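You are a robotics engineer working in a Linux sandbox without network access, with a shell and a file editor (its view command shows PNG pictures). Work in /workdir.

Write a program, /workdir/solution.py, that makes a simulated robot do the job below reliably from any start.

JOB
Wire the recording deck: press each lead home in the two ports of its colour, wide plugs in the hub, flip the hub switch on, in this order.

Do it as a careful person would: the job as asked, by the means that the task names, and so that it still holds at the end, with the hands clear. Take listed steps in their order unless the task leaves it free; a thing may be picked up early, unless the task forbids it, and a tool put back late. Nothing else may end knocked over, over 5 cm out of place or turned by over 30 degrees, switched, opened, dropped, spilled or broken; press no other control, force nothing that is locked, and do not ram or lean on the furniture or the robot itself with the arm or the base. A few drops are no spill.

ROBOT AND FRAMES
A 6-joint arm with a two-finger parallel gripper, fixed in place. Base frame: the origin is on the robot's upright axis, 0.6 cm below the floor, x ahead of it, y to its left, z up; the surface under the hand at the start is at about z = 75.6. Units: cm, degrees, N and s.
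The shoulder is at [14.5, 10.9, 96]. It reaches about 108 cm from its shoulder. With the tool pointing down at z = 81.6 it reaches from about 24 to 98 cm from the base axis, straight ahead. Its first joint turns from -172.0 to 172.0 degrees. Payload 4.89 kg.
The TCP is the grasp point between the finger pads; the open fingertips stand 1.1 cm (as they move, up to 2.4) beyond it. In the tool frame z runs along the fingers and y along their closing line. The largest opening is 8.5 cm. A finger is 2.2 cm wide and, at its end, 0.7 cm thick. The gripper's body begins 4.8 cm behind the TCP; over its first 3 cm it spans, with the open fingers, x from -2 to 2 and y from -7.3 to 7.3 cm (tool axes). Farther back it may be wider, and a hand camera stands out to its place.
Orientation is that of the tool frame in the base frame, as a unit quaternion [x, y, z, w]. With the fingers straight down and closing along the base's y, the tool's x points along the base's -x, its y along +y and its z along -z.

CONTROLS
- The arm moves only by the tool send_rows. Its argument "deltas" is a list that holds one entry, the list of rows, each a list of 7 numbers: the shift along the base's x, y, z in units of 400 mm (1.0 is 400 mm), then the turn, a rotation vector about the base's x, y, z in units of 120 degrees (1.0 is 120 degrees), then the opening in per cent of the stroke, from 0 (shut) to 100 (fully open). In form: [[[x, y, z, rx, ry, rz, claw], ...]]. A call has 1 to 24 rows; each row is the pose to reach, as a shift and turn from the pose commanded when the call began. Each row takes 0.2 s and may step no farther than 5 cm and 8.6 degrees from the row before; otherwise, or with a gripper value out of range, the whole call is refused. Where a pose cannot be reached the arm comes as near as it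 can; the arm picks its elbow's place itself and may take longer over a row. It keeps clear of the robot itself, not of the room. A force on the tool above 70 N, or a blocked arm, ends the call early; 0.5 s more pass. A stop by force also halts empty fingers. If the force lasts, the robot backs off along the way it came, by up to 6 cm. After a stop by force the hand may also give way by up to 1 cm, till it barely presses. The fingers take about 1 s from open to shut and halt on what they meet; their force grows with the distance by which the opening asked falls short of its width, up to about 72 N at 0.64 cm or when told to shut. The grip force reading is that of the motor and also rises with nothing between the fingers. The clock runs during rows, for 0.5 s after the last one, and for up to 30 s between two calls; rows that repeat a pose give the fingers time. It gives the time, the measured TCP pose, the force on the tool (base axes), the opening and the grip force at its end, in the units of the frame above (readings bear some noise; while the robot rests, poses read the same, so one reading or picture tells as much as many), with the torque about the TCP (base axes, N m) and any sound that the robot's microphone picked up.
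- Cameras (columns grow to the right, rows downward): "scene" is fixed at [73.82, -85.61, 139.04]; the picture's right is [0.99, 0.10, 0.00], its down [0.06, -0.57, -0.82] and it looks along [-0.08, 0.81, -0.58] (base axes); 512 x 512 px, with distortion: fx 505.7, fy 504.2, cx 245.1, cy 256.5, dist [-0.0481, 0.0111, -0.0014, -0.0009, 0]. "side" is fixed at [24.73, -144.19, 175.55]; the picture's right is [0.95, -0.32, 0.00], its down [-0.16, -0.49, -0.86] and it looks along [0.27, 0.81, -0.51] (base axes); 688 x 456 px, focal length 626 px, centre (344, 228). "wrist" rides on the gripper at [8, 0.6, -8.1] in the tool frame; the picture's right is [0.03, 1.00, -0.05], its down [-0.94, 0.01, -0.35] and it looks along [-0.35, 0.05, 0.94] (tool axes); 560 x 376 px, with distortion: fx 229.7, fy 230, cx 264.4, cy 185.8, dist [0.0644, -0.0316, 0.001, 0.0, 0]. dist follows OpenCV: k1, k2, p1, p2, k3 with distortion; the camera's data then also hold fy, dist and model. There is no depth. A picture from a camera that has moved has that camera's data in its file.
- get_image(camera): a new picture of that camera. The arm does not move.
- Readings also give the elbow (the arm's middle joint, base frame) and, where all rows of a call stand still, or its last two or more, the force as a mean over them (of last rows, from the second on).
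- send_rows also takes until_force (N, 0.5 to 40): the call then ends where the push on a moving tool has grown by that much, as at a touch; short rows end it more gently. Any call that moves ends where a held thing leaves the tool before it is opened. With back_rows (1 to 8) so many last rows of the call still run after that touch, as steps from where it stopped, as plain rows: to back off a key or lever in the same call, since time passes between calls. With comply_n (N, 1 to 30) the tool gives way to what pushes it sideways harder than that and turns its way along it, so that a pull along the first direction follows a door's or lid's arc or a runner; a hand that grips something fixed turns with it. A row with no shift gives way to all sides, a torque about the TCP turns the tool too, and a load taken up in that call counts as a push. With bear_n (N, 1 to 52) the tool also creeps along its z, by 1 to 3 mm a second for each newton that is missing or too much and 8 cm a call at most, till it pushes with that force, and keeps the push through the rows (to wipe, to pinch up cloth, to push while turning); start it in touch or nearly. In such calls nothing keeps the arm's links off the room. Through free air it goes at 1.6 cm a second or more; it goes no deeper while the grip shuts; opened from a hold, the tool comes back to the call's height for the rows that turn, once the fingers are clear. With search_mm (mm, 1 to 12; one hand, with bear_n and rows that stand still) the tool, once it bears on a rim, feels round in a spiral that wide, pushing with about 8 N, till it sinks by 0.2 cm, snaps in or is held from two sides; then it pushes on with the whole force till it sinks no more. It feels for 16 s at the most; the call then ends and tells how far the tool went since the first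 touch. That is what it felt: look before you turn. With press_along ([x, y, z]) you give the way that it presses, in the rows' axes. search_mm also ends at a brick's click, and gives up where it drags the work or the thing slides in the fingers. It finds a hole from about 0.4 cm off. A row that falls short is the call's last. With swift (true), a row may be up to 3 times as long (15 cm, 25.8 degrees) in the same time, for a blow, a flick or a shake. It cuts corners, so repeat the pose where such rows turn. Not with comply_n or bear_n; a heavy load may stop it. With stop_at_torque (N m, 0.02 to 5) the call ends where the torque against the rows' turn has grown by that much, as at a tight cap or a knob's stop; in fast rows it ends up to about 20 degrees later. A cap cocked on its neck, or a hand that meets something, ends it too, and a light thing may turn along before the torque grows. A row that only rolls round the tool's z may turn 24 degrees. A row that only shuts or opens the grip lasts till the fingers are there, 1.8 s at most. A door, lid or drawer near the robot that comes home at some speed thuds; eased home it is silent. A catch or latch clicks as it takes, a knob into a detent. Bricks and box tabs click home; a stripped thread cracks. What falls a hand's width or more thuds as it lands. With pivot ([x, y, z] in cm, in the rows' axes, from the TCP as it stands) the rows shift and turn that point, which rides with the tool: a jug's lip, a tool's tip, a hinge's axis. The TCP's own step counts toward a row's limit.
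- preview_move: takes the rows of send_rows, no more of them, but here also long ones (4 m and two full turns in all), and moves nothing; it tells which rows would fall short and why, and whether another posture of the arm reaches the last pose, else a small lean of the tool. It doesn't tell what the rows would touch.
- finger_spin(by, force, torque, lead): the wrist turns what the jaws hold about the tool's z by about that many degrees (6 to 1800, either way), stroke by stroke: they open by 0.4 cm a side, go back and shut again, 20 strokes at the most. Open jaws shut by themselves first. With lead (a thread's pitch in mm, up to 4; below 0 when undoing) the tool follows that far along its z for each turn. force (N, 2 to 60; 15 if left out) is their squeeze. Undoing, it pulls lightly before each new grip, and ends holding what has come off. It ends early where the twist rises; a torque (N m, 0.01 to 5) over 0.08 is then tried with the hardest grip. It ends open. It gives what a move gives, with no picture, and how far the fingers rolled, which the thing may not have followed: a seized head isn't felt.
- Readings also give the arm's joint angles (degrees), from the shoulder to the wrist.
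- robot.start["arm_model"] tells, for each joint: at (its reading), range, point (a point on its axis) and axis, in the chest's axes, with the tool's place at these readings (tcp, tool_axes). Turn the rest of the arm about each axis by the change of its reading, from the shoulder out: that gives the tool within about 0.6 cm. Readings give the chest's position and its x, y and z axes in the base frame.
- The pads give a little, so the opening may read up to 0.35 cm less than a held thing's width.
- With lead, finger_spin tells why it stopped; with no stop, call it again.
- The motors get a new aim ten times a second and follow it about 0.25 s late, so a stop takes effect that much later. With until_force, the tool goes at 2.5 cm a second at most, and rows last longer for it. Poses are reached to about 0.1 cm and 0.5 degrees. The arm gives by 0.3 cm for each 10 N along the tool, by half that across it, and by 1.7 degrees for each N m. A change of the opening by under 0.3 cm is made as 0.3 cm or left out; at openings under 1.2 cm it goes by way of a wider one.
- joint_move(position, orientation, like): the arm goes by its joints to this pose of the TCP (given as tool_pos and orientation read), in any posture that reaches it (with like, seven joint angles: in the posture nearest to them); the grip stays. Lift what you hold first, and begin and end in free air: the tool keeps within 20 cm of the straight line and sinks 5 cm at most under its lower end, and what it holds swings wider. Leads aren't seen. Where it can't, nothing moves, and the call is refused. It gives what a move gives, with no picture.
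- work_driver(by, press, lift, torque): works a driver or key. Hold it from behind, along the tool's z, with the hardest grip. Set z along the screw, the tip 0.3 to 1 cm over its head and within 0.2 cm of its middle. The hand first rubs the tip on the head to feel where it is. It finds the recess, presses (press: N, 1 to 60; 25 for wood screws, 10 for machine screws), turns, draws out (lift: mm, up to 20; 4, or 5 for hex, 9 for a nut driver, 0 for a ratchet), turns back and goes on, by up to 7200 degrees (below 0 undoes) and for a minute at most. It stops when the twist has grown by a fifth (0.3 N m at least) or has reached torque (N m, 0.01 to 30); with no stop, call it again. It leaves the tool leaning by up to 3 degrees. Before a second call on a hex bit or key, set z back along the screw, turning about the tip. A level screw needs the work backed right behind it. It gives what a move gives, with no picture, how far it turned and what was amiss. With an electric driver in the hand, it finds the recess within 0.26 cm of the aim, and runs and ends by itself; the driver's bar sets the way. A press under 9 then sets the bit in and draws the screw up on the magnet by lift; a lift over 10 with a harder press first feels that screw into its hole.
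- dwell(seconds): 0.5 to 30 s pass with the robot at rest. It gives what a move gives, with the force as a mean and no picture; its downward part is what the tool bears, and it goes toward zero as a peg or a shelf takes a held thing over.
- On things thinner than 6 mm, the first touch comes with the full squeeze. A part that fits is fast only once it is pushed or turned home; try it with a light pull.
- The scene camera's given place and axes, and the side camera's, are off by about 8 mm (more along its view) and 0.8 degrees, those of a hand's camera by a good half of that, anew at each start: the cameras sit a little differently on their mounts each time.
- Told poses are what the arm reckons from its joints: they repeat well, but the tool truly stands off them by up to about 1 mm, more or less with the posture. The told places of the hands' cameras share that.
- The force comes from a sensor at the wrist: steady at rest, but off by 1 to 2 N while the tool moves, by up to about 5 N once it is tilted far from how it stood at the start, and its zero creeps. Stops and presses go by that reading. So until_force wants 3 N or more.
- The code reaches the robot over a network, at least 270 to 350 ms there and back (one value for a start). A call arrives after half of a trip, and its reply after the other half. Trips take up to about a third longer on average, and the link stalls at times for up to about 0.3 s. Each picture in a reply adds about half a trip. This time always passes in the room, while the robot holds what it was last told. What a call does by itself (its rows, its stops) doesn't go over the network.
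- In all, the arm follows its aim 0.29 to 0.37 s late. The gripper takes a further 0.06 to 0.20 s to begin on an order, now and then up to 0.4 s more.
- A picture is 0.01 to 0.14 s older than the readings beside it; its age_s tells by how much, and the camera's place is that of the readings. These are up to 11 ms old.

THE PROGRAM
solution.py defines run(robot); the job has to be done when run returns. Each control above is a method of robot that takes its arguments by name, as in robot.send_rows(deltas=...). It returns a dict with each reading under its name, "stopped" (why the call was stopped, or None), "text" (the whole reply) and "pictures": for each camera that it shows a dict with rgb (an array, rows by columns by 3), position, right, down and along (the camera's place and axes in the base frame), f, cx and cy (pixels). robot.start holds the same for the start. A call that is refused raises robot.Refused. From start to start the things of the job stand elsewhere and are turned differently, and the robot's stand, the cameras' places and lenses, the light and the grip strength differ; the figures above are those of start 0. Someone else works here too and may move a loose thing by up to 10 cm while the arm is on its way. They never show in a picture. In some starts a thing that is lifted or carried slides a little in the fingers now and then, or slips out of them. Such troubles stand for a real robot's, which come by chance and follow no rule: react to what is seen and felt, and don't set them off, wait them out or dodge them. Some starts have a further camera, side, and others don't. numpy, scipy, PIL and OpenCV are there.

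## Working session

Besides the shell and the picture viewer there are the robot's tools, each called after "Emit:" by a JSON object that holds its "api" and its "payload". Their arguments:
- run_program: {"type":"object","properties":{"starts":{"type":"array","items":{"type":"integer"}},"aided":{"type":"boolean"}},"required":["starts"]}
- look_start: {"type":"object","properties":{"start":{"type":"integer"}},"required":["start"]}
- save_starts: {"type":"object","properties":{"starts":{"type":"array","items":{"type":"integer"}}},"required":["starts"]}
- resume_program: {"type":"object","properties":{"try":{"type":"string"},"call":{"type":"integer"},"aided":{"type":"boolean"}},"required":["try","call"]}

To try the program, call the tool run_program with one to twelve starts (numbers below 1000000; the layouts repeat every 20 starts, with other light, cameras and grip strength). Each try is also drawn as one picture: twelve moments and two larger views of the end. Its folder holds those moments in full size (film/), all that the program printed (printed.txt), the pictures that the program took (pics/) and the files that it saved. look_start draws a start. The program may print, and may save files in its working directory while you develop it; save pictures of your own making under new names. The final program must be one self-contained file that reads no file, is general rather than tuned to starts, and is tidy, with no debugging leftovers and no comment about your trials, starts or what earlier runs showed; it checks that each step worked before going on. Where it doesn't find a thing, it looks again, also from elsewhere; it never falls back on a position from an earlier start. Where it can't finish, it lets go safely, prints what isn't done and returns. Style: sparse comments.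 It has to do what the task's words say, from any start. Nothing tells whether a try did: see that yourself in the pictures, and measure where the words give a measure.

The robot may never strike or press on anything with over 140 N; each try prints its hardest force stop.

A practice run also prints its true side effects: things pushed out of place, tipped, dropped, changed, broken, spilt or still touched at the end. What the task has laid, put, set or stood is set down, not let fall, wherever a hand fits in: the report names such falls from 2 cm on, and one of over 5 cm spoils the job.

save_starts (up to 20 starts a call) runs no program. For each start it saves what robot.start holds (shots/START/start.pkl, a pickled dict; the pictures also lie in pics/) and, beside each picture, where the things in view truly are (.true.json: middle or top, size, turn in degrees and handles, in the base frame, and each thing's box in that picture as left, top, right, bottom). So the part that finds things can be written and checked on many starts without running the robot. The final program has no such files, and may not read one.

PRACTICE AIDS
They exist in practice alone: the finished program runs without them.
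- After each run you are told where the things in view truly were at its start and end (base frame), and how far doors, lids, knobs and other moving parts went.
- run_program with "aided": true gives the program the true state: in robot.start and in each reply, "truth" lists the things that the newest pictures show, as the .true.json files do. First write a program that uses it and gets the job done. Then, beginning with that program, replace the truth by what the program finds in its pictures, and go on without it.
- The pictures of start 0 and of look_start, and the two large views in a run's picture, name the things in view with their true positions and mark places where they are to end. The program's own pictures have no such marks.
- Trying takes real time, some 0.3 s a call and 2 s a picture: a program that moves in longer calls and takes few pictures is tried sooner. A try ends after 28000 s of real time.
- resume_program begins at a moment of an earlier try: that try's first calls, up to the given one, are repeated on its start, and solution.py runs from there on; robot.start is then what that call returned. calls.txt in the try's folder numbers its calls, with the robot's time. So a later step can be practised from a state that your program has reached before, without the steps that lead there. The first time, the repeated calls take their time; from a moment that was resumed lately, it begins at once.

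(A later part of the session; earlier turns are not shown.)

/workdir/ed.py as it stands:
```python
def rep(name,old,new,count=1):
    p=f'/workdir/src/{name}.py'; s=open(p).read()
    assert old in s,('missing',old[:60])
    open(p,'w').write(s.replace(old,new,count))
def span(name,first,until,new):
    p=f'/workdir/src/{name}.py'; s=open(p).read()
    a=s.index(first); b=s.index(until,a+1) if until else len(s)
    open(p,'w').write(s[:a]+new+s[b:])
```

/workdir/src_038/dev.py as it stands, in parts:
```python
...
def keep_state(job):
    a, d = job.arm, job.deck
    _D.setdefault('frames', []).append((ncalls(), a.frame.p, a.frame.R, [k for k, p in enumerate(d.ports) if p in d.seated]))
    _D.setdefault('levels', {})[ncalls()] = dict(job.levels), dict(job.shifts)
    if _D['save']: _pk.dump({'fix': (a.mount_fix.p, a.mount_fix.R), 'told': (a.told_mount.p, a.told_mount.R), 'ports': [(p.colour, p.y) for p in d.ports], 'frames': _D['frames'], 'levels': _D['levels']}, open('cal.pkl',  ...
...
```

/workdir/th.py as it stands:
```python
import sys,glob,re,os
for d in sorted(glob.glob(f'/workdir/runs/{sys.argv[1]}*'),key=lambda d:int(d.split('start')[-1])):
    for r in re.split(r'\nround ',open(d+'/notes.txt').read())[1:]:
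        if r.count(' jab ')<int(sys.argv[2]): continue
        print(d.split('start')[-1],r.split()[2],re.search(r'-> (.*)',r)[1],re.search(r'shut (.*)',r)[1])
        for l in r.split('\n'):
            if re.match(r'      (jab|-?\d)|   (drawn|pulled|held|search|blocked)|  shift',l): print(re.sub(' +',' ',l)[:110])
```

Emit:
{"api": "run_program", "payload": {"starts": [32,33,34,35,36,37,38,39]}}

```text
start 32: the program ran to its end; ended at 1780 s after 843 calls; force stops 0; side effects: none; picture: runs/045_start32/film.png
truly, at the start (base frame, cm): red lead middle [44.2, 43.0, 75.8]; wide red plug middle [45.4, 54.0, 76.0], turned -22.0 degrees; narrow red plug middle [50.3, 52.5, 76.0], turned -24.0 degrees; yellow lead middle [25.5, 62.3, 75.9]; wide yellow plug middle [31.7, 72.6, 76.0], turned -16.0 degrees; narrow yellow plug middle [29.4, 70.5, 76.0], turned -27.0 degrees; green lead middle [61.4, 30.2, 75.9]; wide green plug middle [68.2, 40.3, 76.1], turned -21.0 degrees; narrow green plug middle [66.0, 37.4, 76.0], turned -19.0 degrees; white lead middle [40.0, 50.1, 75.9]; wide white plug middle [43.4, 61.4, 76.1], turned -10.0 degrees; narrow white plug middle [41.4, 59.2, 76.0], turned 3.0 degrees; orange lead middle [46.3, 33.1, 75.8]; round orange plug middle [50.9, 43.0, 76.1], turned -51.0 degrees; round orange plug middle [57.0, 38.5, 76.1], turned -59.0 degrees; blue lead middle [28.2, 57.1, 75.9]
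truly, at the end (base frame, cm): red lead middle [32.7, 60.7, 77.5]; wide red plug middle [48.1, 59.2, 77.9], turned 140.0 degrees; narrow red plug middle [28.1, 75.3, 77.9], turned 143.0 degrees; yellow lead middle [33.6, 59.7, 77.2]; wide yellow plug middle [45.5, 61.4, 77.9], turned -40.0 degrees; narrow yellow plug middle [33.2, 71.2, 77.9], turned -37.0 degrees; green lead middle [34.0, 56.8, 76.6]; wide green plug middle [42.9, 63.5, 77.9], turned 141.0 degrees; narrow green plug middle [38.2, 67.2, 77.9], turned 141.0 degrees; white lead middle [51.7, 42.5, 76.6]; wide white plug middle [56.1, 52.8, 77.9], turned -38.0 degrees; narrow white plug middle [60.7, 48.9, 77.9], turned -39.0 degrees; orange lead middle [52.9, 42.2, 76.9]; round orange plug middle [53.6, 55.1, 77.9], turned -39.0 degrees; round orange plug middle [65.6, 45.4, 77.9], turned -39.0 degrees; blue lead middle [55.2, 26.8, 75.8]
EXC

start 33: the program ran to its end; ended at 1618 s after 780 calls; force stops 0; side effects: none; picture: runs/045_start33/film.png
truly, at the start (base frame, cm): red lead middle [65.6, 4.6, 76.6]; wide red plug middle [77.1, 7.3, 76.8], turned -92.0 degrees; narrow red plug middle [75.6, 0.8, 76.8], turned -81.0 degrees; yellow lead middle [61.8, 33.2, 76.6]; wide yellow plug middle [72.3, 35.6, 76.8], turned -92.0 degrees; narrow yellow plug middle [72.7, 33.4, 76.8], turned -83.0 degrees; green lead middle [62.4, -9.1, 76.7]; wide green plug middle [74.7, -6.7, 76.8], turned -109.0 degrees; narrow green plug middle [70.0, -18.3, 76.8], turned -130.0 degrees; white lead middle [64.5, 15.1, 76.6]; wide white plug middle [76.1, 18.5, 76.8], turned -83.0 degrees; narrow white plug middle [73.8, 15.8, 76.8], turned -61.0 degrees; orange lead middle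 [67.1, -8.3, 76.6]; round orange plug middle [75.8, -2.2, 76.9], turned -81.0 degrees; round orange plug middle [78.8, -6.3, 76.9], turned -50.0 degrees; blue lead middle [64.1, 26.7, 76.6]
truly, at the end (base frame, cm): red lead middle [69.3, 24.6, 78.0]; wide red plug middle [79.1, 12.7, 78.8], turned 95.0 degrees; narrow red plug middle [76.4, 38.3, 78.8], turned 98.0 degrees; yellow lead middle [67.7, 23.0, 77.9]; wide yellow plug middle [78.8, 16.1, 78.8], turned 95.0 degrees; narrow yellow plug middle [77.1, 31.8, 78.8], turned 97.0 degrees; green lead middle [67.5, 23.1, 77.4]; wide green plug middle [78.4, 19.4, 78.7], turned 96.0 degrees; narrow green plug middle [77.7, 25.4, 78.7], turned 95.0 degrees; white lead middle [69.7, -1.5, 77.4]; wide white plug middle [80.1, 2.5, 78.7], turned -85.0 degrees; narrow white plug middle [80.6, -3.5, 78.7], turned -84.0 degrees; orange lead middle [70.3, -2.0, 77.5]; round orange plug middle [80.0, 5.9, 78.8], turned -84.0 degrees; round orange plug middle [81.5, -9.4, 78.8], turned -84.0 degrees; blue lead middle [72.1, -4.4, 77.9]

start 34: the program ran to its end; ended at 1847 s after 889 calls; force stops 0; side effects: none; picture: runs/045_start34/film.png
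truly, at the start (base frame, cm): red lead middle [68.8, 10.3, 75.9]; wide red plug middle [79.6, 4.6, 76.1], turned -135.0 degrees; narrow red plug middle [75.8, 5.6, 76.1], turned -88.0 degrees; yellow lead middle [63.2, 38.0, 75.9]; wide yellow plug middle [74.6, 38.1, 76.1], turned -104.0 degrees; narrow yellow plug middle [73.1, 35.6, 76.1], turned -85.0 degrees; green lead middle [66.6, -13.1, 75.9]; wide green plug middle [77.3, -10.0, 76.1], turned -85.0 degrees; narrow green plug middle [77.6, -14.2, 76.1], turned -85.0 degrees; white lead middle [67.0, 19.6, 75.9]; wide white plug middle [77.7, 21.1, 76.1], turned -56.0 degrees; narrow white plug middle [77.0, 16.0, 76.1], turned -99.0 degrees; orange lead middle [62.8, -8.7, 76.0]; round orange plug middle [70.0, -0.6, 76.2], turned -65.0 degrees; round orange plug middle [74.9, -7.2, 76.2], turned -95.0 degrees; blue lead middle [64.6, 26.3, 76.0]
truly, at the end (base frame, cm): red lead middle [70.5, 26.8, 78.3]; wide red plug middle [79.5, 15.0, 78.0], turned 94.0 degrees; narrow red plug middle [77.1, 40.6, 78.0], turned -84.0 degrees; yellow lead middle [68.2, 25.3, 77.1]; wide yellow plug middle [79.2, 18.3, 78.0], turned 95.0 degrees; narrow yellow plug middle [77.7, 34.1, 78.0], turned 96.0 degrees; green lead middle [68.1, 22.6, 76.8]; wide green plug middle [78.9, 21.7, 78.0], turned 95.0 degrees; narrow green plug middle [78.2, 27.7, 78.0], turned 93.0 degrees; white lead middle [70.0, 1.9, 76.7]; wide white plug middle [80.4, 4.8, 78.0], turned -85.0 degrees; narrow white plug middle [80.8, -1.2, 78.0], turned -85.0 degrees; orange lead middle [70.7, 0.9, 77.0]; round orange plug middle [81.7, -7.2, 78.0], turned 95.0 degrees; round orange plug middle [80.3, 8.2, 78.0], turned 95.0 degrees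; blue lead middle [72.2, -1.9, 77.4]

start 35: the program ran to its end; ended at 2494 s after 1140 calls; force stops 0; side effects: none; picture: runs/045_start35/film.png
truly, at the start (base frame, cm): red lead middle [61.1, -0.5, 76.6]; wide red plug middle [72.2, 0.9, 76.7], turned -90.0 degrees; narrow red plug middle [71.5, -2.6, 76.7], turned -109.0 degrees; yellow lead middle [57.8, 20.6, 76.5]; wide yellow plug middle [66.4, 27.0, 76.7], turned -77.0 degrees; narrow yellow plug middle [69.2, 22.1, 76.7], turned -58.0 degrees; green lead middle [58.1, -27.5, 76.6]; wide green plug middle [67.4, -23.0, 76.7], turned -44.0 degrees; narrow green plug middle [68.4, -25.9, 76.7], turned -83.0 degrees; white lead middle [60.5, 3.2, 76.5]; wide white plug middle [71.0, 6.3, 76.7], turned -80.0 degrees; narrow white plug middle [68.9, 9.5, 76.7], turned -62.0 degrees; orange lead middle [58.5, -15.1, 76.5]; round orange plug middle [68.7, -8.3, 76.8], turned -66.0 degrees; round orange plug middle [69.2, -14.3, 76.8], turned -68.0 degrees; blue lead middle [58.3, 13.2, 76.5]
truly, at the end (base frame, cm): red lead middle [64.9, 14.7, 77.9]; wide red plug middle [74.9, 2.6, 78.6], turned 92.0 degrees; narrow red plug middle [72.0, 28.1, 78.6], turned 98.0 degrees; yellow lead middle [63.6, 12.2, 77.8]; wide yellow plug middle [74.6, 5.9, 78.6], turned 95.0 degrees; narrow yellow plug middle [72.7, 21.7, 78.6], turned 98.0 degrees; green lead middle [63.4, 9.8, 77.4]; wide green plug middle [74.3, 9.2, 78.6], turned 96.0 degrees; narrow green plug middle [73.3, 15.2, 78.6], turned 97.0 degrees; white lead middle [67.9, -13.6, 77.4]; wide white plug middle [76.2, -7.6, 78.6], turned -83.0 degrees; narrow white plug middle [76.7, -13.6, 78.7], turned -85.0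 degrees; orange lead middle [66.7, -14.2, 77.4]; round orange plug middle [76.0, -4.2, 78.6], turned -83.0 degrees; round orange plug middle [77.8, -19.5, 78.6], turned -84.0 degrees; blue lead middle [68.5, -14.9, 78.0]

start 36: the program ran to its end; ended at 1658 s after 814 calls; force stops 0; side effects: none; picture: runs/045_start36/film.png
truly, at the start (base frame, cm): red lead middle [39.1, 55.4, 75.9]; wide red plug middle [46.6, 61.6, 76.1], turned -96.0 degrees; narrow red plug middle [50.3, 57.2, 76.1], turned -89.0 degrees; yellow lead middle [24.9, 65.6, 75.9]; wide yellow plug middle [31.0, 75.4, 76.1], turned -21.0 degrees; narrow yellow plug middle [33.2, 71.3, 76.1], turned -35.0 degrees; green lead middle [62.9, 30.6, 75.7]; wide green plug middle [63.5, 42.0, 76.1], turned -22.0 degrees; narrow green plug middle [68.4, 39.7, 76.1], turned 8.0 degrees; white lead middle [34.8, 52.8, 75.9]; wide white plug middle [40.9, 62.0, 76.1], turned -42.0 degrees; narrow white plug middle [44.0, 59.1, 76.1], turned -42.0 degrees; orange lead middle [52.0, 38.5, 75.9]; round orange plug middle [57.6, 49.9, 76.2], turned -22.0 degrees; round orange plug middle [59.9, 44.0, 76.2], turned -24.0 degrees; blue lead middle [25.6, 59.9, 75.9]
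truly, at the end (base frame, cm): red lead middle [32.5, 64.0, 77.3]; wide red plug middle [48.0, 61.9, 78.0], turned 138.0 degrees; narrow red plug middle [28.5, 78.7, 78.0], turned 141.0 degrees; yellow lead middle [33.0, 61.3, 77.2]; wide yellow plug middle [45.4, 64.1, 78.0], turned 138.0 degrees; narrow yellow plug middle [33.4, 74.4, 78.0], turned 140.0 degrees; green lead middle [34.3, 59.5, 76.8]; wide green plug middle [42.8, 66.3, 78.0], turned 139.0 degrees; narrow green plug middle [38.2, 70.2, 78.0], turned 139.0 degrees; white lead middle [51.2, 44.7, 76.7]; wide white plug middle [55.7, 55.1, 78.0], turned -41.0 degrees; narrow white plug middle [60.1, 51.1, 78.0], turned -41.0 degrees; orange lead middle [51.8, 44.9, 76.8]; round orange plug middle [53.3, 57.6, 78.0], turned -41.0 degrees; round orange plug middle [64.9, 47.5, 78.0], turned -41.0 degrees; blue lead middle [54.5, 44.7, 77.1]

start 37: the program ran to its end; ended at 1534 s after 761 calls; force stops 0; side effects: none; picture: runs/045_start37/film.png
truly, at the start (base frame, cm): red lead middle [67.0, 9.0, 76.4]; wide red plug middle [74.3, 16.1, 76.6], turned -69.0 degrees; narrow red plug middle [77.2, 14.0, 76.6], turned -48.0 degrees; yellow lead middle [59.9, 44.2, 76.4]; wide yellow plug middle [71.7, 43.4, 76.6], turned -110.0 degrees; narrow yellow plug middle [69.1, 41.5, 76.6], turned -80.0 degrees; green lead middle [69.5, -6.7, 76.6]; wide green plug middle [80.6, -2.0, 76.6], turned -77.0 degrees; narrow green plug middle [79.9, -9.6, 76.6], turned -82.0 degrees; white lead middle [64.2, 22.4, 76.4]; wide white plug middle [74.4, 27.3, 76.6], turned -84.0 degrees; narrow white plug middle [75.6, 19.4, 76.6], turned -88.0 degrees; orange lead middle [65.6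, -3.2, 76.4]; round orange plug middle [73.9, 5.1, 76.7], turned -46.0 degrees; round orange plug middle [76.3, 0.1, 76.7], turned -56.0 degrees; blue lead middle [62.8, 31.6, 76.4]
truly, at the end (base frame, cm): red lead middle [67.4, 32.6, 78.1]; wide red plug middle [78.6, 21.9, 78.5], turned 98.0 degrees; narrow red plug middle [73.1, 46.9, 78.6], turned 104.0 degrees; yellow lead middle [66.2, 30.9, 77.6]; wide yellow plug middle [78.0, 25.2, 78.5], turned 101.0 degrees; narrow yellow plug middle [74.5, 40.6, 78.5], turned 104.0 degrees; green lead middle [66.0, 29.2, 77.4]; wide green plug middle [77.2, 28.5, 78.5], turned 102.0 degrees; narrow green plug middle [75.8, 34.3, 78.5], turned 102.0 degrees; white lead middle [70.9, 6.8, 77.2]; wide white plug middle [80.9, 11.8, 78.5], turned -78.0 degrees; narrow white plug middle [82.0, 5.9, 78.5], turned -78.0 degrees; orange lead middle [71.6, 6.0, 77.3]; round orange plug middle [80.4, 15.2, 78.6], turned -78.0 degrees; round orange plug middle [83.5, 0.1, 78.6], turned -78.0 degrees; blue lead middle [73.6, 4.2, 77.6]

start 38: the program ran to its end; ended at 2069 s after 920 calls; force stops 0; side effects: none; picture: runs/045_start38/film.png
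truly, at the start (base frame, cm): red lead middle [64.1, -13.8, 76.3]; wide red plug middle [75.0, -13.5, 76.5], turned -117.0 degrees; narrow red plug middle [74.2, -18.7, 76.5], turned -93.0 degrees; yellow lead middle [65.3, 16.0, 76.3]; wide yellow plug middle [75.6, 15.7, 76.5], turned -106.0 degrees; narrow yellow plug middle [76.2, 13.0, 76.5], turned -100.0 degrees; green lead middle [53.5, -31.5, 76.3]; wide green plug middle [62.3, -30.4, 76.5], turned -127.0 degrees; narrow green plug middle [64.8, -36.3, 76.5], turned -95.0 degrees; white lead middle [63.6, -2.1, 76.3]; wide white plug middle [73.3, -0.5, 76.5], turned -120.0 degrees; narrow white plug middle [75.1, -4.4, 76.5], turned -86.0 degrees; orange lead middle [58.8, -23.1, 76.3]; round orange plug middle [66.7, -22.6, 76.6], turned -123.0 degrees; round orange plug middle [71.1, -29.5, 76.6], turned -114.0 degrees; blue lead middle [65.3, 5.0, 76.3]
truly, at the end (base frame, cm): red lead middle [65.0, 7.7, 76.4]; wide red plug middle [69.1, -7.9, 76.5], turned 27.0 degrees; narrow red plug middle [76.6, 15.9, 76.5], turned 88.0 degrees; yellow lead middle [71.2, 4.3, 77.8]; wide yellow plug middle [77.5, -5.0, 78.4], turned -106.0 degrees; narrow yellow plug middle [80.7, 10.4, 78.5], turned -100.0 degrees; green lead middle [68.4, 3.1, 77.4]; wide green plug middle [78.2, -1.9, 78.4], turned 80.0 degrees; narrow green plug middle [79.4, 4.1, 78.4], turned 78.0 degrees; white lead middle [59.6, -23.1, 76.3]; wide white plug middle [70.5, -20.8, 76.5], turned -114.0 degrees; narrow white plug middle [69.8, -28.6, 76.5], turned -97.0 degrees; orange lead middle [56.8, -32.5, 76.7]; round orange plug middle [66.1, -29.7, 77.7], turned -100.0 degrees; round orange plug middle [69.2, -36.2, 76.6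], turned -98.0 degrees; blue lead middle [55.3, -32.1, 76.3]
EXC

start 39: the program ran to its end; ended at 1030 s after 480 calls; force stops 0; side effects: none; picture: runs/045_start39/film.png
truly, at the start (base frame, cm): red lead middle [67.4, 4.8, 76.8]; wide red plug middle [78.6, 9.2, 77.0], turned -86.0 degrees; narrow red plug middle [77.6, 1.6, 77.0], turned -70.0 degrees; yellow lead middle [70.0, 41.6, 76.7]; wide yellow plug middle [80.7, 41.1, 77.0], turned -127.0 degrees; narrow yellow plug middle [80.0, 37.8, 77.0], turned -92.0 degrees; green lead middle [68.0, -11.8, 76.9]; wide green plug middle [76.5, -10.0, 77.0], turned -136.0 degrees; narrow green plug middle [79.7, -16.9, 77.0], turned -108.0 degrees; white lead middle [68.1, 15.7, 76.8]; wide white plug middle [80.0, 18.0, 77.0], turned -91.0 degrees; narrow white plug middle [77.6, 12.2, 77.0], turned -77.0 degrees; orange lead middle [69.4, -5.1, 76.8]; round orange plug middle [79.2, -0.8, 77.1], turned -88.0 degrees; round orange plug middle [81.4, -4.9, 77.1], turned -72.0 degrees; blue lead middle [69.8, 24.7, 76.8]
truly, at the end (base frame, cm): red lead middle [80.3, 32.9, 78.8]; wide red plug middle [72.6, 17.4, 77.3], turned 157.0 degrees; narrow red plug middle [83.2, 39.9, 79.0], turned -90.0 degrees; yellow lead middle [73.4, 25.9, 78.2]; wide yellow plug middle [83.6, 17.5, 78.9], turned 90.0 degrees; narrow yellow plug middle [83.4, 33.3, 78.9], turned 91.0 degrees; green lead middle [72.9, 25.4, 77.9]; wide green plug middle [83.6, 20.9, 78.9], turned 90.0 degrees; narrow green plug middle [83.5, 26.9, 78.9], turned 90.0 degrees; white lead middle [69.1, -3.2, 76.8]; wide white plug middle [80.1, 0.3, 77.0], turned -86.0 degrees; narrow white plug middle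 [79.7, -7.2, 77.0], turned -85.0 degrees; orange lead middle [69.8, -13.6, 77.2]; round orange plug middle [80.5, -10.7, 77.1], turned -90.0 degrees; round orange plug middle [81.2, -15.2, 77.3], turned -85.0 degrees; blue lead middle [67.2, -13.1, 76.8]
EXC
```

```bash
cd /workdir; python sm.py 045; for s in 32 38 39; do echo == $s; tail -32 runs/045_start$s/notes.txt | cut -c1-170 | grep -v '\^\^\|~~'; done
```

```text
045_start32 45:mG26f 75:mB-26 107:mO-26 139:mW-14f 170:wGc2.9> 198:mG8 nG+J wG+J 298:wYb3.1P> wY+J 363:dBD 382:nY>!shut 409:nY>!shut nY+J 470:mR0f nR+J wR+J 567:dBD 586:mW-8f nW+ wW+J rO+J 718:rOb2.1> 745:rOJJJJU 794:dBD aO+U 843:end EXC EXC
045_start33 45:mG25f 75:mB-27 107:mO-24 139:mW-17 171:mG12 nG+J wG+J 270:mY16f nY+JJ wY+J 371:mR-2f nR+J wR+J 468:mW-8 nW+J wW+J rO+J 603:rOb3.0> rO+JJJJ 675:dBD rB+J rBP+J 766:end  
045_start34 45:mG26f 75:mO26 107:mB-26 139:mO-26 172:mW-14 204:mG11!landed 225:mG11!landed 246:mG11!pinch 264:mG12!pinch 282:mG12!pinch 300:mG12!pinch nG+J 351:wGb2.3> 378:mO-26 wG+J 444:mY23f wY+J nY+J nR+J wR+J nW+J wW+J 678:rOb2.9> rO+J 741:rOb4.2> rO+J rB+J rBP+J 875:end  
045_start35 45:mG20f 74:mB-26 106:mO-24 138:mW-11f 169:mW-25 201:mW-11 234:mW11f 267:mW-11E!eased 291:mW-11 322:mO0 356:mB-26 388:mR-26E 421:mR-27 453:mG11E 486:mR26 518:mR-27 nG+J wG+J wW+J nW+J rO+J rO+J 757:mY20f nY+J 820:wYb2.9P> wY+J 885:nRb2.6> nR+J wR2.4P+J 984:rBb2.5> rB0.8+J rB0.8P+JUPOPS nW1.0P+J 1126:end  
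045_start36 45:mG26!landed 66:mG26f 96:mB-26 128:mO-26 160:mW-16 192:mR-6f 222:mG11 nG+J wG+J 321:mY22f wY+J nY+J nR+J wR+J wW+J nW+J 554:rOb2.4> rO+J 616:rOb2.3> rO+J rB+JJJ 720:dBD 739:rBb2.3> rB+J 800:end  
045_start37 45:mG26Ef 76:mB-26 108:mO-26 140:mW-24 172:mG12 nG+J wG+J 271:mY23f wY+J nY+J 369:mR-3f nR+J wR+ 465:mW-12E wW+J nW+J 566:rOb3.0P> rO+J rO+JJJ rB+J rBP+J 747:end  
045_start38 45:mG26f 74:mB-26 106:mO-26 138:mW-16 170:mG12 202:mY26f 232:mY-3 264:mY22 296:mY-2 328:mY22 360:mY-2 392:mG12f 421:mG17 wG1.5P+J 491:nGc3.0> nG+J wY+J 587:tY# 613:tY# 639:tYE!eased 663:nY!close 682:nY!close 701:tY 728:nYc3.6> nY3.3+JJ 793:mR-2Hf 825:nRJJJJU 872:dBD 891:aRUU 920:end EXC EXC
045_start39 45:mG26f 75:mB-26 107:mO-26 138:mW-15 170:mG12 nG+J wG+J 269:mY23f wY+J nY+J 366:mR-3f 395:nRJJJJJUUS 452:aRUU 480:end EXC EXC
== 32
   seat yellow 21.0 [-0.15 -0.09  0.03] 0.64 [0.99 0.99 0.5 ]
   seat green 14.5 [-0.07  0.   -0.05] 0.55 [0.38 0.99 0.98]
  -> again orange -20.5 -0.28
   landed [ 0.05 -0.01  0.  ] 
   shut 1.2 29.8 
   pulled [-1.83 -0.08 -0.04] [ 0.93 -0.13  0.29] 
      -1.35 [-1.38 -0.02 -0.07] [ 0.59 -0.06  0.1 ] 1.2 
      -1.05 [-1.09 -0.05 -0.02] [-0.16  0.56  0.54] 1.2 
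      -0.75 [-0.81 -0.02  0.  ] [-0.94 -0.38  0.63] 1.2 
      -0.45 [-0.49 -0.03  0.01] [-2.12  0.16  0.03] 1.2 
      -0.15 [-0.27 -0.02  0.01] [-3.73  0.89 -0.09] 1.2 
      0.15 [ 0.07 -0.02 -0.01] [-4.03  0.76  0.28] 1.2 ['heard: snap']
  shift [0. 0. 0.] [ 0.  0. -0.] 15 11
round 26 call 843 t 1779 seated 10 latched 10 slid 0.9 -1.3
Traceback (most recent call last):
  File "solution.py", line 1915, in run
    try: _run(robot)
  File "solution.py", line 1809, in run
    switched = job.wire_all() and job.switch_on()
  File "solution.py", line 1726, in wire_all
    if self.work():
  File "solution.py", line 1703, in work
    keep_state(self) #DEV
  File "solution.py", line 1896, in keep_state
    if _D['save']: _pk.dump({'fix': (a.mount_fix.p, a.mount_fix.R), 'told': (a.told_mount.p, a.told_mount.R), 'ports': [(p.colour, p.y) for p in d.ports], 'frames': _D['f
_pickle.PicklingError: Can't pickle <class '<run_path>.Port'>: import of module '<run_path>' failed

== 38
  -> draw back 8.5 [0.3  2.38 4.47]
   drawn [-3.94  0.11  0.12] [14.21  2.95  1.2 ] 
  shift [ 0.6  -0.2   1.13] [ 0.48 -0.12  1.27] 35 31
round 28 call 891 t 2012 seated 5 latched 4 slid -0.8 0.8
   seat yellow 21.0 [-0.2  -0.05  0.01] 0.67 [0.99 0.99 0.99]
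   seat red 27.5 [-0.23 -0.05 -0.1 ] 0.86 [0.99 0.99 0.93]
  -> again red 27.5 -0.23
   landed [-0.01  0.02 -0.04] 
   shut 1.31 50.9 
   pulled [-0.17 -0.03 -0.  ] [-4.13 -1.27  2.1 ] ['stopped in row 3: the force on the tool changed by as much a']
   pulled [-1.61 -0.05 -0.01] [ 0.11 -0.32  0.93] 
   carried [ 0.75 -0.13  0.94] 1.31 
  shift [0. 0. 0.] [-0.  0. -0.] 31 26
round 29 call 920 t 2068 seated 5 latched 4 slid -0.8 0.8
Traceback (most recent call last):
  File "solution.py", line 1915, in run
    try: _run(robot)
  File "solution.py", line 1809, in run
    switched = job.wire_all() and job.switch_on()
  File "solution.py", line 1726, in wire_all
    if self.work():
  File "solution.py", line 1703, in work
    keep_state(self) #DEV
  File "solution.py", line 1896, in keep_state
    if _D['save']: _pk.dump({'fix': (a.mount_fix.p, a.mount_fix.R), 'told': (a.told_mount.p, a.told_mount.R), 'ports': [(p.colour, p.y) for p in d.ports], 'frames': _D['f
_pickle.PicklingError: Can't pickle <class '<run_path>.Port'>: import of module '<run_path>' failed

== 39
      jab -2.73 [ 0.48 -0.01 -0.03] [-13.53  -0.89   0.9 ] 
      0.77 [ 0.48 -0.02 -0.03] [-14.34  -1.23   1.11] 1.29 
      jab -0.20 [ 1.25  0.04 -0.04] [-13.     0.09   1.  ] 
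   pulled [-0.01  0.   -0.02] [-1.03  2.33 -1.3 ] ['stopped in row 3: the force on the tool changed by as much a']
  shift [ 0.8   0.   -0.65] [ 0.79  0.07 -0.68] 25 18
round 12 call 452 t 982 seated 5 latched 4 slid 0.1 1.5
   seat red 27.4 [-0.22  0.05  0.07] 0.74 [0.99 0.99 0.2 ]
  -> again red 27.4 -0.22
   landed [ 0.06  0.07 -0.01] 
   shut 1.36 85.5 
   pulled [-0.01 -0.01 -0.02] [-0.1  0.2  0.4] ['stopped in row 3: the force on the tool changed by as much a']
   pulled [-0.   -0.01  0.  ] [-0.5  0.6 -0.5] ['stopped in row 3: the force on the tool changed by as much a']
  shift [0. 0. 0.] [0. 0. 0.] 25 20
round 13 call 480 t 1029 seated 5 latched 4 slid 0.1 1.5
Traceback (most recent call last):
  File "solution.py", line 1915, in run
    try: _run(robot)
  File "solution.py", line 1809, in run
    switched = job.wire_all() and job.switch_on()
  File "solution.py", line 1726, in wire_all
    if self.work():
  File "solution.py", line 1703, in work
    keep_state(self) #DEV
  File "solution.py", line 1896, in keep_state
    if _D['save']: _pk.dump({'fix': (a.mount_fix.p, a.mount_fix.R), 'told': (a.told_mount.p, a.told_mount.R), 'ports': [(p.colour, p.y) for p in d.ports], 'frames': _D['f
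_pickle.PicklingError: Can't pickle <class '<run_path>.Port'>: import of module '<run_path>' failed
```

```bash
cd /workdir && python - <<'E'
from ed import *
rep('dev',"dict(job.levels), dict(job.shifts)","dict(job.levels), {k: v for k, v in job.shifts.items() if isinstance(k, str)}")
E
python th.py 045 3; grep -B22 -A26 "pop" runs/045_start35/notes.txt | cut -c1-150 | grep -v "seat "; grep -A8 "call 813" runs/045_start32/notes.txt
```

```text
32 745 round orange to -20.5 1.2 29.9 
 held [ 0.01 0.01 -0. ] pitch 0.2 score 0.49 kept 0.44 
 -1.35 [-1.33 0.02 -0.03] [ 0.82 -0.38 0.58] 1.2 
 -1.05 [-1.04 0.02 0.04] [-0.27 -0.97 0.93] 1.2 
 -0.75 [-0.82 0. 0.06] [-1.54 -0.62 0.12] 1.2 
 -0.45 [-0.47 -0.02 0.05] [-1.84 -0.85 1.33] 1.2 
 -0.15 [-0.26 -0.03 0.04] [-5.6 -0.95 0.55] 1.2 
 jab -0.55 [ 0.74 -0.03 0.04] [ 3.53 -0.26 -0.3 ] 
 0.60 [ 0.74 -0.03 0.04] [ 3.52 -0.24 -0.44] 1.2 
 0.90 [0.8 0.01 0.02] [-5. -0.13 1.18] 1.2 
 jab -1.66 [ 1.72 -0.01 -0.01] [-6.66 0.08 1. ] 
 1.84 [ 1.72 -0.01 -0.01] [-6.73 0.29 0.93] 1.2 
 jab 0.29 [2.65 0.02 0. ] [-4.79 1.42 0.8 ] 
 2.74 [2.65 0.02 0. ] [-4.91 1.52 0.66] 1.2 
 jab 0.19 [ 3.74 -0.02 0.01] [ 1.35 -0.03 -0.2 ] 
 pulled [-0.19 -0.01 -0.01] [-4.5 -0.44 1.6 ] ['stopped in row 3: the force on the tool changed by as much a']
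 shift [ 2.2 -0.2 1.94] [ 2.32 -0.04 2.02] 15 9
33 630 round orange to -20.5 1.2 64.2 
 held [ 0.02 0. -0. ] pitch 0.0 score 0.56 kept 0.56 
 -1.35 [-1.37 0.01 0.01] [-0.88 0.27 -1.4 ] 1.2 
 -1.05 [-1.08 -0.05 0.03] [-0.75 0.4 -1.36] 1.2 
 -0.75 [-0.85 -0.01 0.06] [-5.12 0.16 1.79] 1.2 
 -0.45 [-0.55 -0.03 0.06] [-5.44 1.14 1.32] 1.2 
 jab -0.82 [0.39 0. 0.05] [-0. -0.1 -0.8] 
 0.33 [0.39 0. 0.05] [ 0.39 -0.13 -0.9 ] 1.2 
 0.63 [ 0.4 -0.01 0.06] [-6.96 2.12 0.51] 1.2 
 jab -2.13 [1.17 0. 0.03] [-10.94 3.64 0.8 ] 
 1.37 [1.17 0. 0.03] [-10.81 3.26 0.93] 1.2 
 jab -0.39 [1.92 0.03 0.02] [-9.04 1.44 0.7 ] 
 2.06 [1.92 0.03 0.02] [-8.93 1.47 0.71] 1.2 
 jab -0.68 [ 2.89 0.04 -0.06] [ 0.29 1.79 -1.4 ] ['heard: snap']
 shift [1.8 0. 1.3] [1.7 0.02 1.39] 16 12
36 679 round blue to -27.2 1.2 60.2 
 held [ 0.01 -0. 0. ] pitch -0.0 score 0.56 kept 0.56 
 -0.85 [-0.91 0.05 0.04] [-0.66 0.27 -0.24] 1.2 
 -0.55 [-0.64 0.05 0.02] [-2.09 -0.01 0.04] 1.2 
 -0.25 [-0.49 0.03 0.02] [-6.34 -0.21 0.68] 1.2 
 jab -0.80 [ 0.32 -0.03 -0.01] [ 1.08 -1.31 -0.4 ] 
 0.35 [ 0.32 -0.03 -0.01] [ 0.91 -1.39 -0.25] 1.2 
 0.65 [ 0.34 -0.04 0.01] [-11.07 0.18 1.65] 1.2 
 jab -2.33 [ 0.9 -0.01 0.03] [-9.02 -0.86 1.2 ] 
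 1.17 [ 0.9 -0.01 0.03] [-9.19 -0.95 1.3 ] 1.2 
 jab -0.60 [ 1.67 0.07 -0.01] [-7.03 1.12 0.3 ] ['heard: snap']
 shift [0.8 0. 0.65] [0.78 0.06 0.69] 23 12
37 633 round orange to -20.5 1.21 76.7 
 held [-0.01 0.04 0. ] pitch 0.2 score 0.49 kept 0.51 
 -1.35 [-1.32 0.01 0. ] [-0.04 -0.17 0.37] 1.21 
 -1.05 [-1.06 -0. 0.05] [-1.03 -0.5 0.5 ] 1.21 
 -0.75 [-0.9 -0.02 0.07] [-5.34 -0.49 2.44] 1.21 
 -0.45 [-0.57 -0.02 0.08] [-5.41 -0.35 2.92] 1.21 
 jab -0.82 [0.31 0.02 0.02] [-1.16 0.32 -0.7 ] 
 0.33 [0.31 0.02 0.02] [-1.32 0.33 -0.86] 1.21 
 0.63 [0.32 0.01 0.04] [-8.66 1. 0.55] 1.21 
 jab -2.27 [ 0.85 0.02 -0.01] [-14.76 1.07 1.8 ] 
 1.23 [ 0.85 0.02 -0.01] [-14.51 0.89 1.78] 1.21 
 jab -0.84 [ 1.32 0.01 -0.05] [-10.83 0.83 1.9 ] ['heard: snap']
 shift [0.8 0. 0.65] [0.81 0.04 0.67] 35 27
38 825 narrow red to 27.5 1.29 50.9 
 held [-0.08 0. -0. ] pitch -0.3 score 0.59 kept 0.60 
 -0.65 [-0.7 0.04 0.05] [-2.64 -1.59 2.62] 1.29 
 -0.35 [-0.56 0.03 0.07] [-7.9 -1.38 4.07] 1.29 
 jab -0.82 [0.34 0.03 0.05] [-2.68 -1.87 2.8 ] 
 0.33 [0.34 0.03 0.05] [-2.85 -2.04 2.73] 1.29 
 0.63 [0.36 0.03 0.08] [-10.41 -2.53 2.63] 1.29 
 jab -2.28 [ 1.08 -0.02 0.04] [-7.29 -1.79 2.7 ] 
 1.22 [ 1.08 -0.02 0.04] [-7.22 -1.8 2.72] 1.29 
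 jab -0.36 [1.96 0.01 0.04] [-5.99 -2.14 1.8 ] 
 2.09 [1.96 0.01 0.04] [-6.05 -2.18 1.75] 1.29 
 jab -0.54 [ 2.94 0.01 -0.03] [-3.8 -0.37 1.3 ] 
 2.96 [ 2.94 0.01 -0.03] [-3.62 -0.33 1.25] 1.29 
 pulled [-0.16 0.03 0.02] [-6.33 -1.49 2.1 ] ['stopped in row 3: the force on the tool changed by as much a']
 shift [ 1.6 0.2 -1.46] [ 1.57 0.12 -1.4 ] 28 25
39 395 narrow red to 27.4 1.29 85.5 
 held [-0.13 -0. -0.01] pitch 0.5 score 0.47 kept 0.45 
 -0.65 [-0.74 0.05 -0.02] [-3.72 0.92 -0.83] 1.29 
 -0.35 [-0.73 0.05 0. ] [-11.79 0.6 0.25] 1.29 
 pulled [-1.78 0.05 -0.06] [-1.15 1.22 -0.15] 
 held [0.05 0. 0. ] pitch -0.2 score 0.44 kept 0.44 
 search [-0.52 0.06 0.36] [-8.92 1.04 1.1 ] 1.29 ['the tool went since the first touch: [0.17, 0.1, 0.33]', 's
 -0.42 [-0.51 -0.04 0.03] [-5.02 -0.81 2.29] 1.29 
 jab -0.78 [0.03 0.01 0. ] [-11.55 -1.55 2.8 ] 
 0.37 [0.03 0.01 0. ] [-11.45 -1.5 2.74] 1.29 
 jab -2.65 [0.34 0.03 0.03] [-19.66 -1.61 3.3 ] 
 0.85 [0.34 0.03 0.03] [-19.39 -1.45 3.18] 1.29 
 jab -1.51 [0.37 0.01 0.01] [-23.86 -1.48 3.8 ] 
 0.94 [0.38 0.01 0.01] [-24.16 -2.11 4. ] 1.29 
 jab -2.73 [ 0.48 -0.01 -0.03] [-13.53 -0.89 0.9 ] 
 0.77 [ 0.48 -0.02 -0.03] [-14.34 -1.23 1.11] 1.29 
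 jab -0.20 [ 1.25 0.04 -0.04] [-13. 0.09 1. ] 
 pulled [-0.01 0. -0.02] [-1.03 2.33 -1.3 ] ['stopped in row 3: the force on the tool changed by as much a']
 shift [ 0.8 0. -0.65] [ 0.79 0.07 -0.68] 25 18
  -> round blue to -27.2
   close [-0.01  0.02  0.  ] 1 0.81
   grasp cost 0.81 firm True body True gap 2.14 [-0.45 -0.05  0.51] skew -0 lean 2 z 0.82 
   landed [0.03 0.03 0.01] 
   shut 1.23 64.9 
   carried [ 0.03 -0.06  0.31] 1.23 
   held [-0.19 -0.01 -0.01] pitch 0.0 score 0.61 kept 0.57 
      -0.85 [-0.87  0.05  0.01] [-1.13 -0.42  0.66] 1.19 
      -0.55 [-0.78  0.02  0.04] [-7.39 -0.03  1.41] 1.19 
      -0.25 [-0.49  0.03  0.14] [-8.69  0.62  3.88] 1.19 
      jab -0.82 [ 0.28 -0.02  0.1 ] [-3.91 -0.91  2.8 ] ['heard: snap']
  shift [0.2  0.   0.16] [0.23 0.01 0.13] 27 22
round 31 call 1045 t 2283 seated 11 latched 11 slid 0.7 1.1
  plan 0.0 B[-27,-12]1
   round [ -7.36 -13.05   0.55] 29 score 0.67 grasp 0.7 cost 0.8
  -> round blue to -1.7
   close [ 0.01  0.   -0.  ] 0 0.64
   grasp cost 0.77 firm True body True gap 2.24 PART [-0.1 -2.8  1.2] [-0.45  0.    0.22] skew -0 lean 8 z 0.55 
   landed [-0.    0.    0.04] 
   landed [ 0.07 -0.08  0.27] ['stopped in row 6: the force on the tool changed by as much a']
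   shut 1.19 64.7 
   carried [-0.88 -0.12 -0.25] 1.23 ['heard: pop']
   held [ 0.06  0.   -0.  ] pitch -0.1 score 0.30 kept 0.31 
      -0.85 [-1.    0.03  0.07] [-4.97  0.07  1.27] 1.23 
      -0.55 [-0.95  0.05  0.1 ] [-12.64   0.17   4.8 ] 1.23 
   pulled [-1.73  0.02 -0.03] [ 0.72 -0.33 -0.11] 
   held [ 0.08  0.   -0.  ] pitch -0.2 score 0.34 kept 0.30 
   search [-0.31  0.33  0.19] [-6.66 -1.27  1.72] 1.19 ['the tool went since the first touch: [0.59, 0.37, 0.1]']
      -0.21 [-0.27 -0.22 -0.14] [-9.61 -3.59 -1.68] 1.19 
      jab -0.69 [ 0.41 -0.02 -0.1 ] [-8.2  -2.45  0.7 ] ['heard: snap']
  shift [0.6 0.2 0. ] [0.52 0.05 0.1 ] 27 21
round 32 call 1089 t 2388 seated 12 latched 11 slid 1.3 1.5
  plan 0.0 W[-10,3]1
   narrow [-4.37  0.07  0.45] -27 score 0.71 grasp 1.0 cost 1.1
  -> narrow white to -14.5
   close [ 0.03  0.02 -0.01] 0 0.85
   grasp cost 1.00 firm True body True gap 2.87 PART [-0.7 -0.3  1. ] [-0.78 -0.04  0.22] skew 25 lean 8 z 0.44 
   landed [ 0.06 -0.01  0.01] 
   landed [-0.01 -0.02  0.14] 
   shut 1.33 64.6 
   carried [ 0.78 -0.34  0.26] 1.33 
   held [ 0.14 -0.02  0.  ] pitch -0.1 score 0.42 kept 0.39 
      -0.65 [-0.69  0.03  0.02] [-0.3  -0.76  0.3 ] 1.29 
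      -0.35 [-0.53  0.02  0.03] [-5.24 -0.71  0.86] 1.29 
      jab -0.80 [0.23 0.03 0.01] [-2.25 -1.26  0.1 ] ['heard: snap']
round 25 call 813 t 1722 seated 10 latched 9 slid 0.9 -1.3
   seat orange -20.5 [-0.28 -0.    0.02] 0.85 [0.99 0.99 0.99]
   seat yellow 21.0 [-0.15 -0.09  0.03] 0.64 [0.99 0.99 0.5 ]
   seat green 14.5 [-0.07  0.   -0.05] 0.55 [0.38 0.99 0.98]
  -> again orange -20.5 -0.28
   landed [ 0.05 -0.01  0.  ] 
   shut 1.2 29.8 
   pulled [-1.83 -0.08 -0.04] [ 0.93 -0.13  0.29] 
      -1.35 [-1.38 -0.02 -0.07] [ 0.59 -0.06  0.1 ] 1.2 
```

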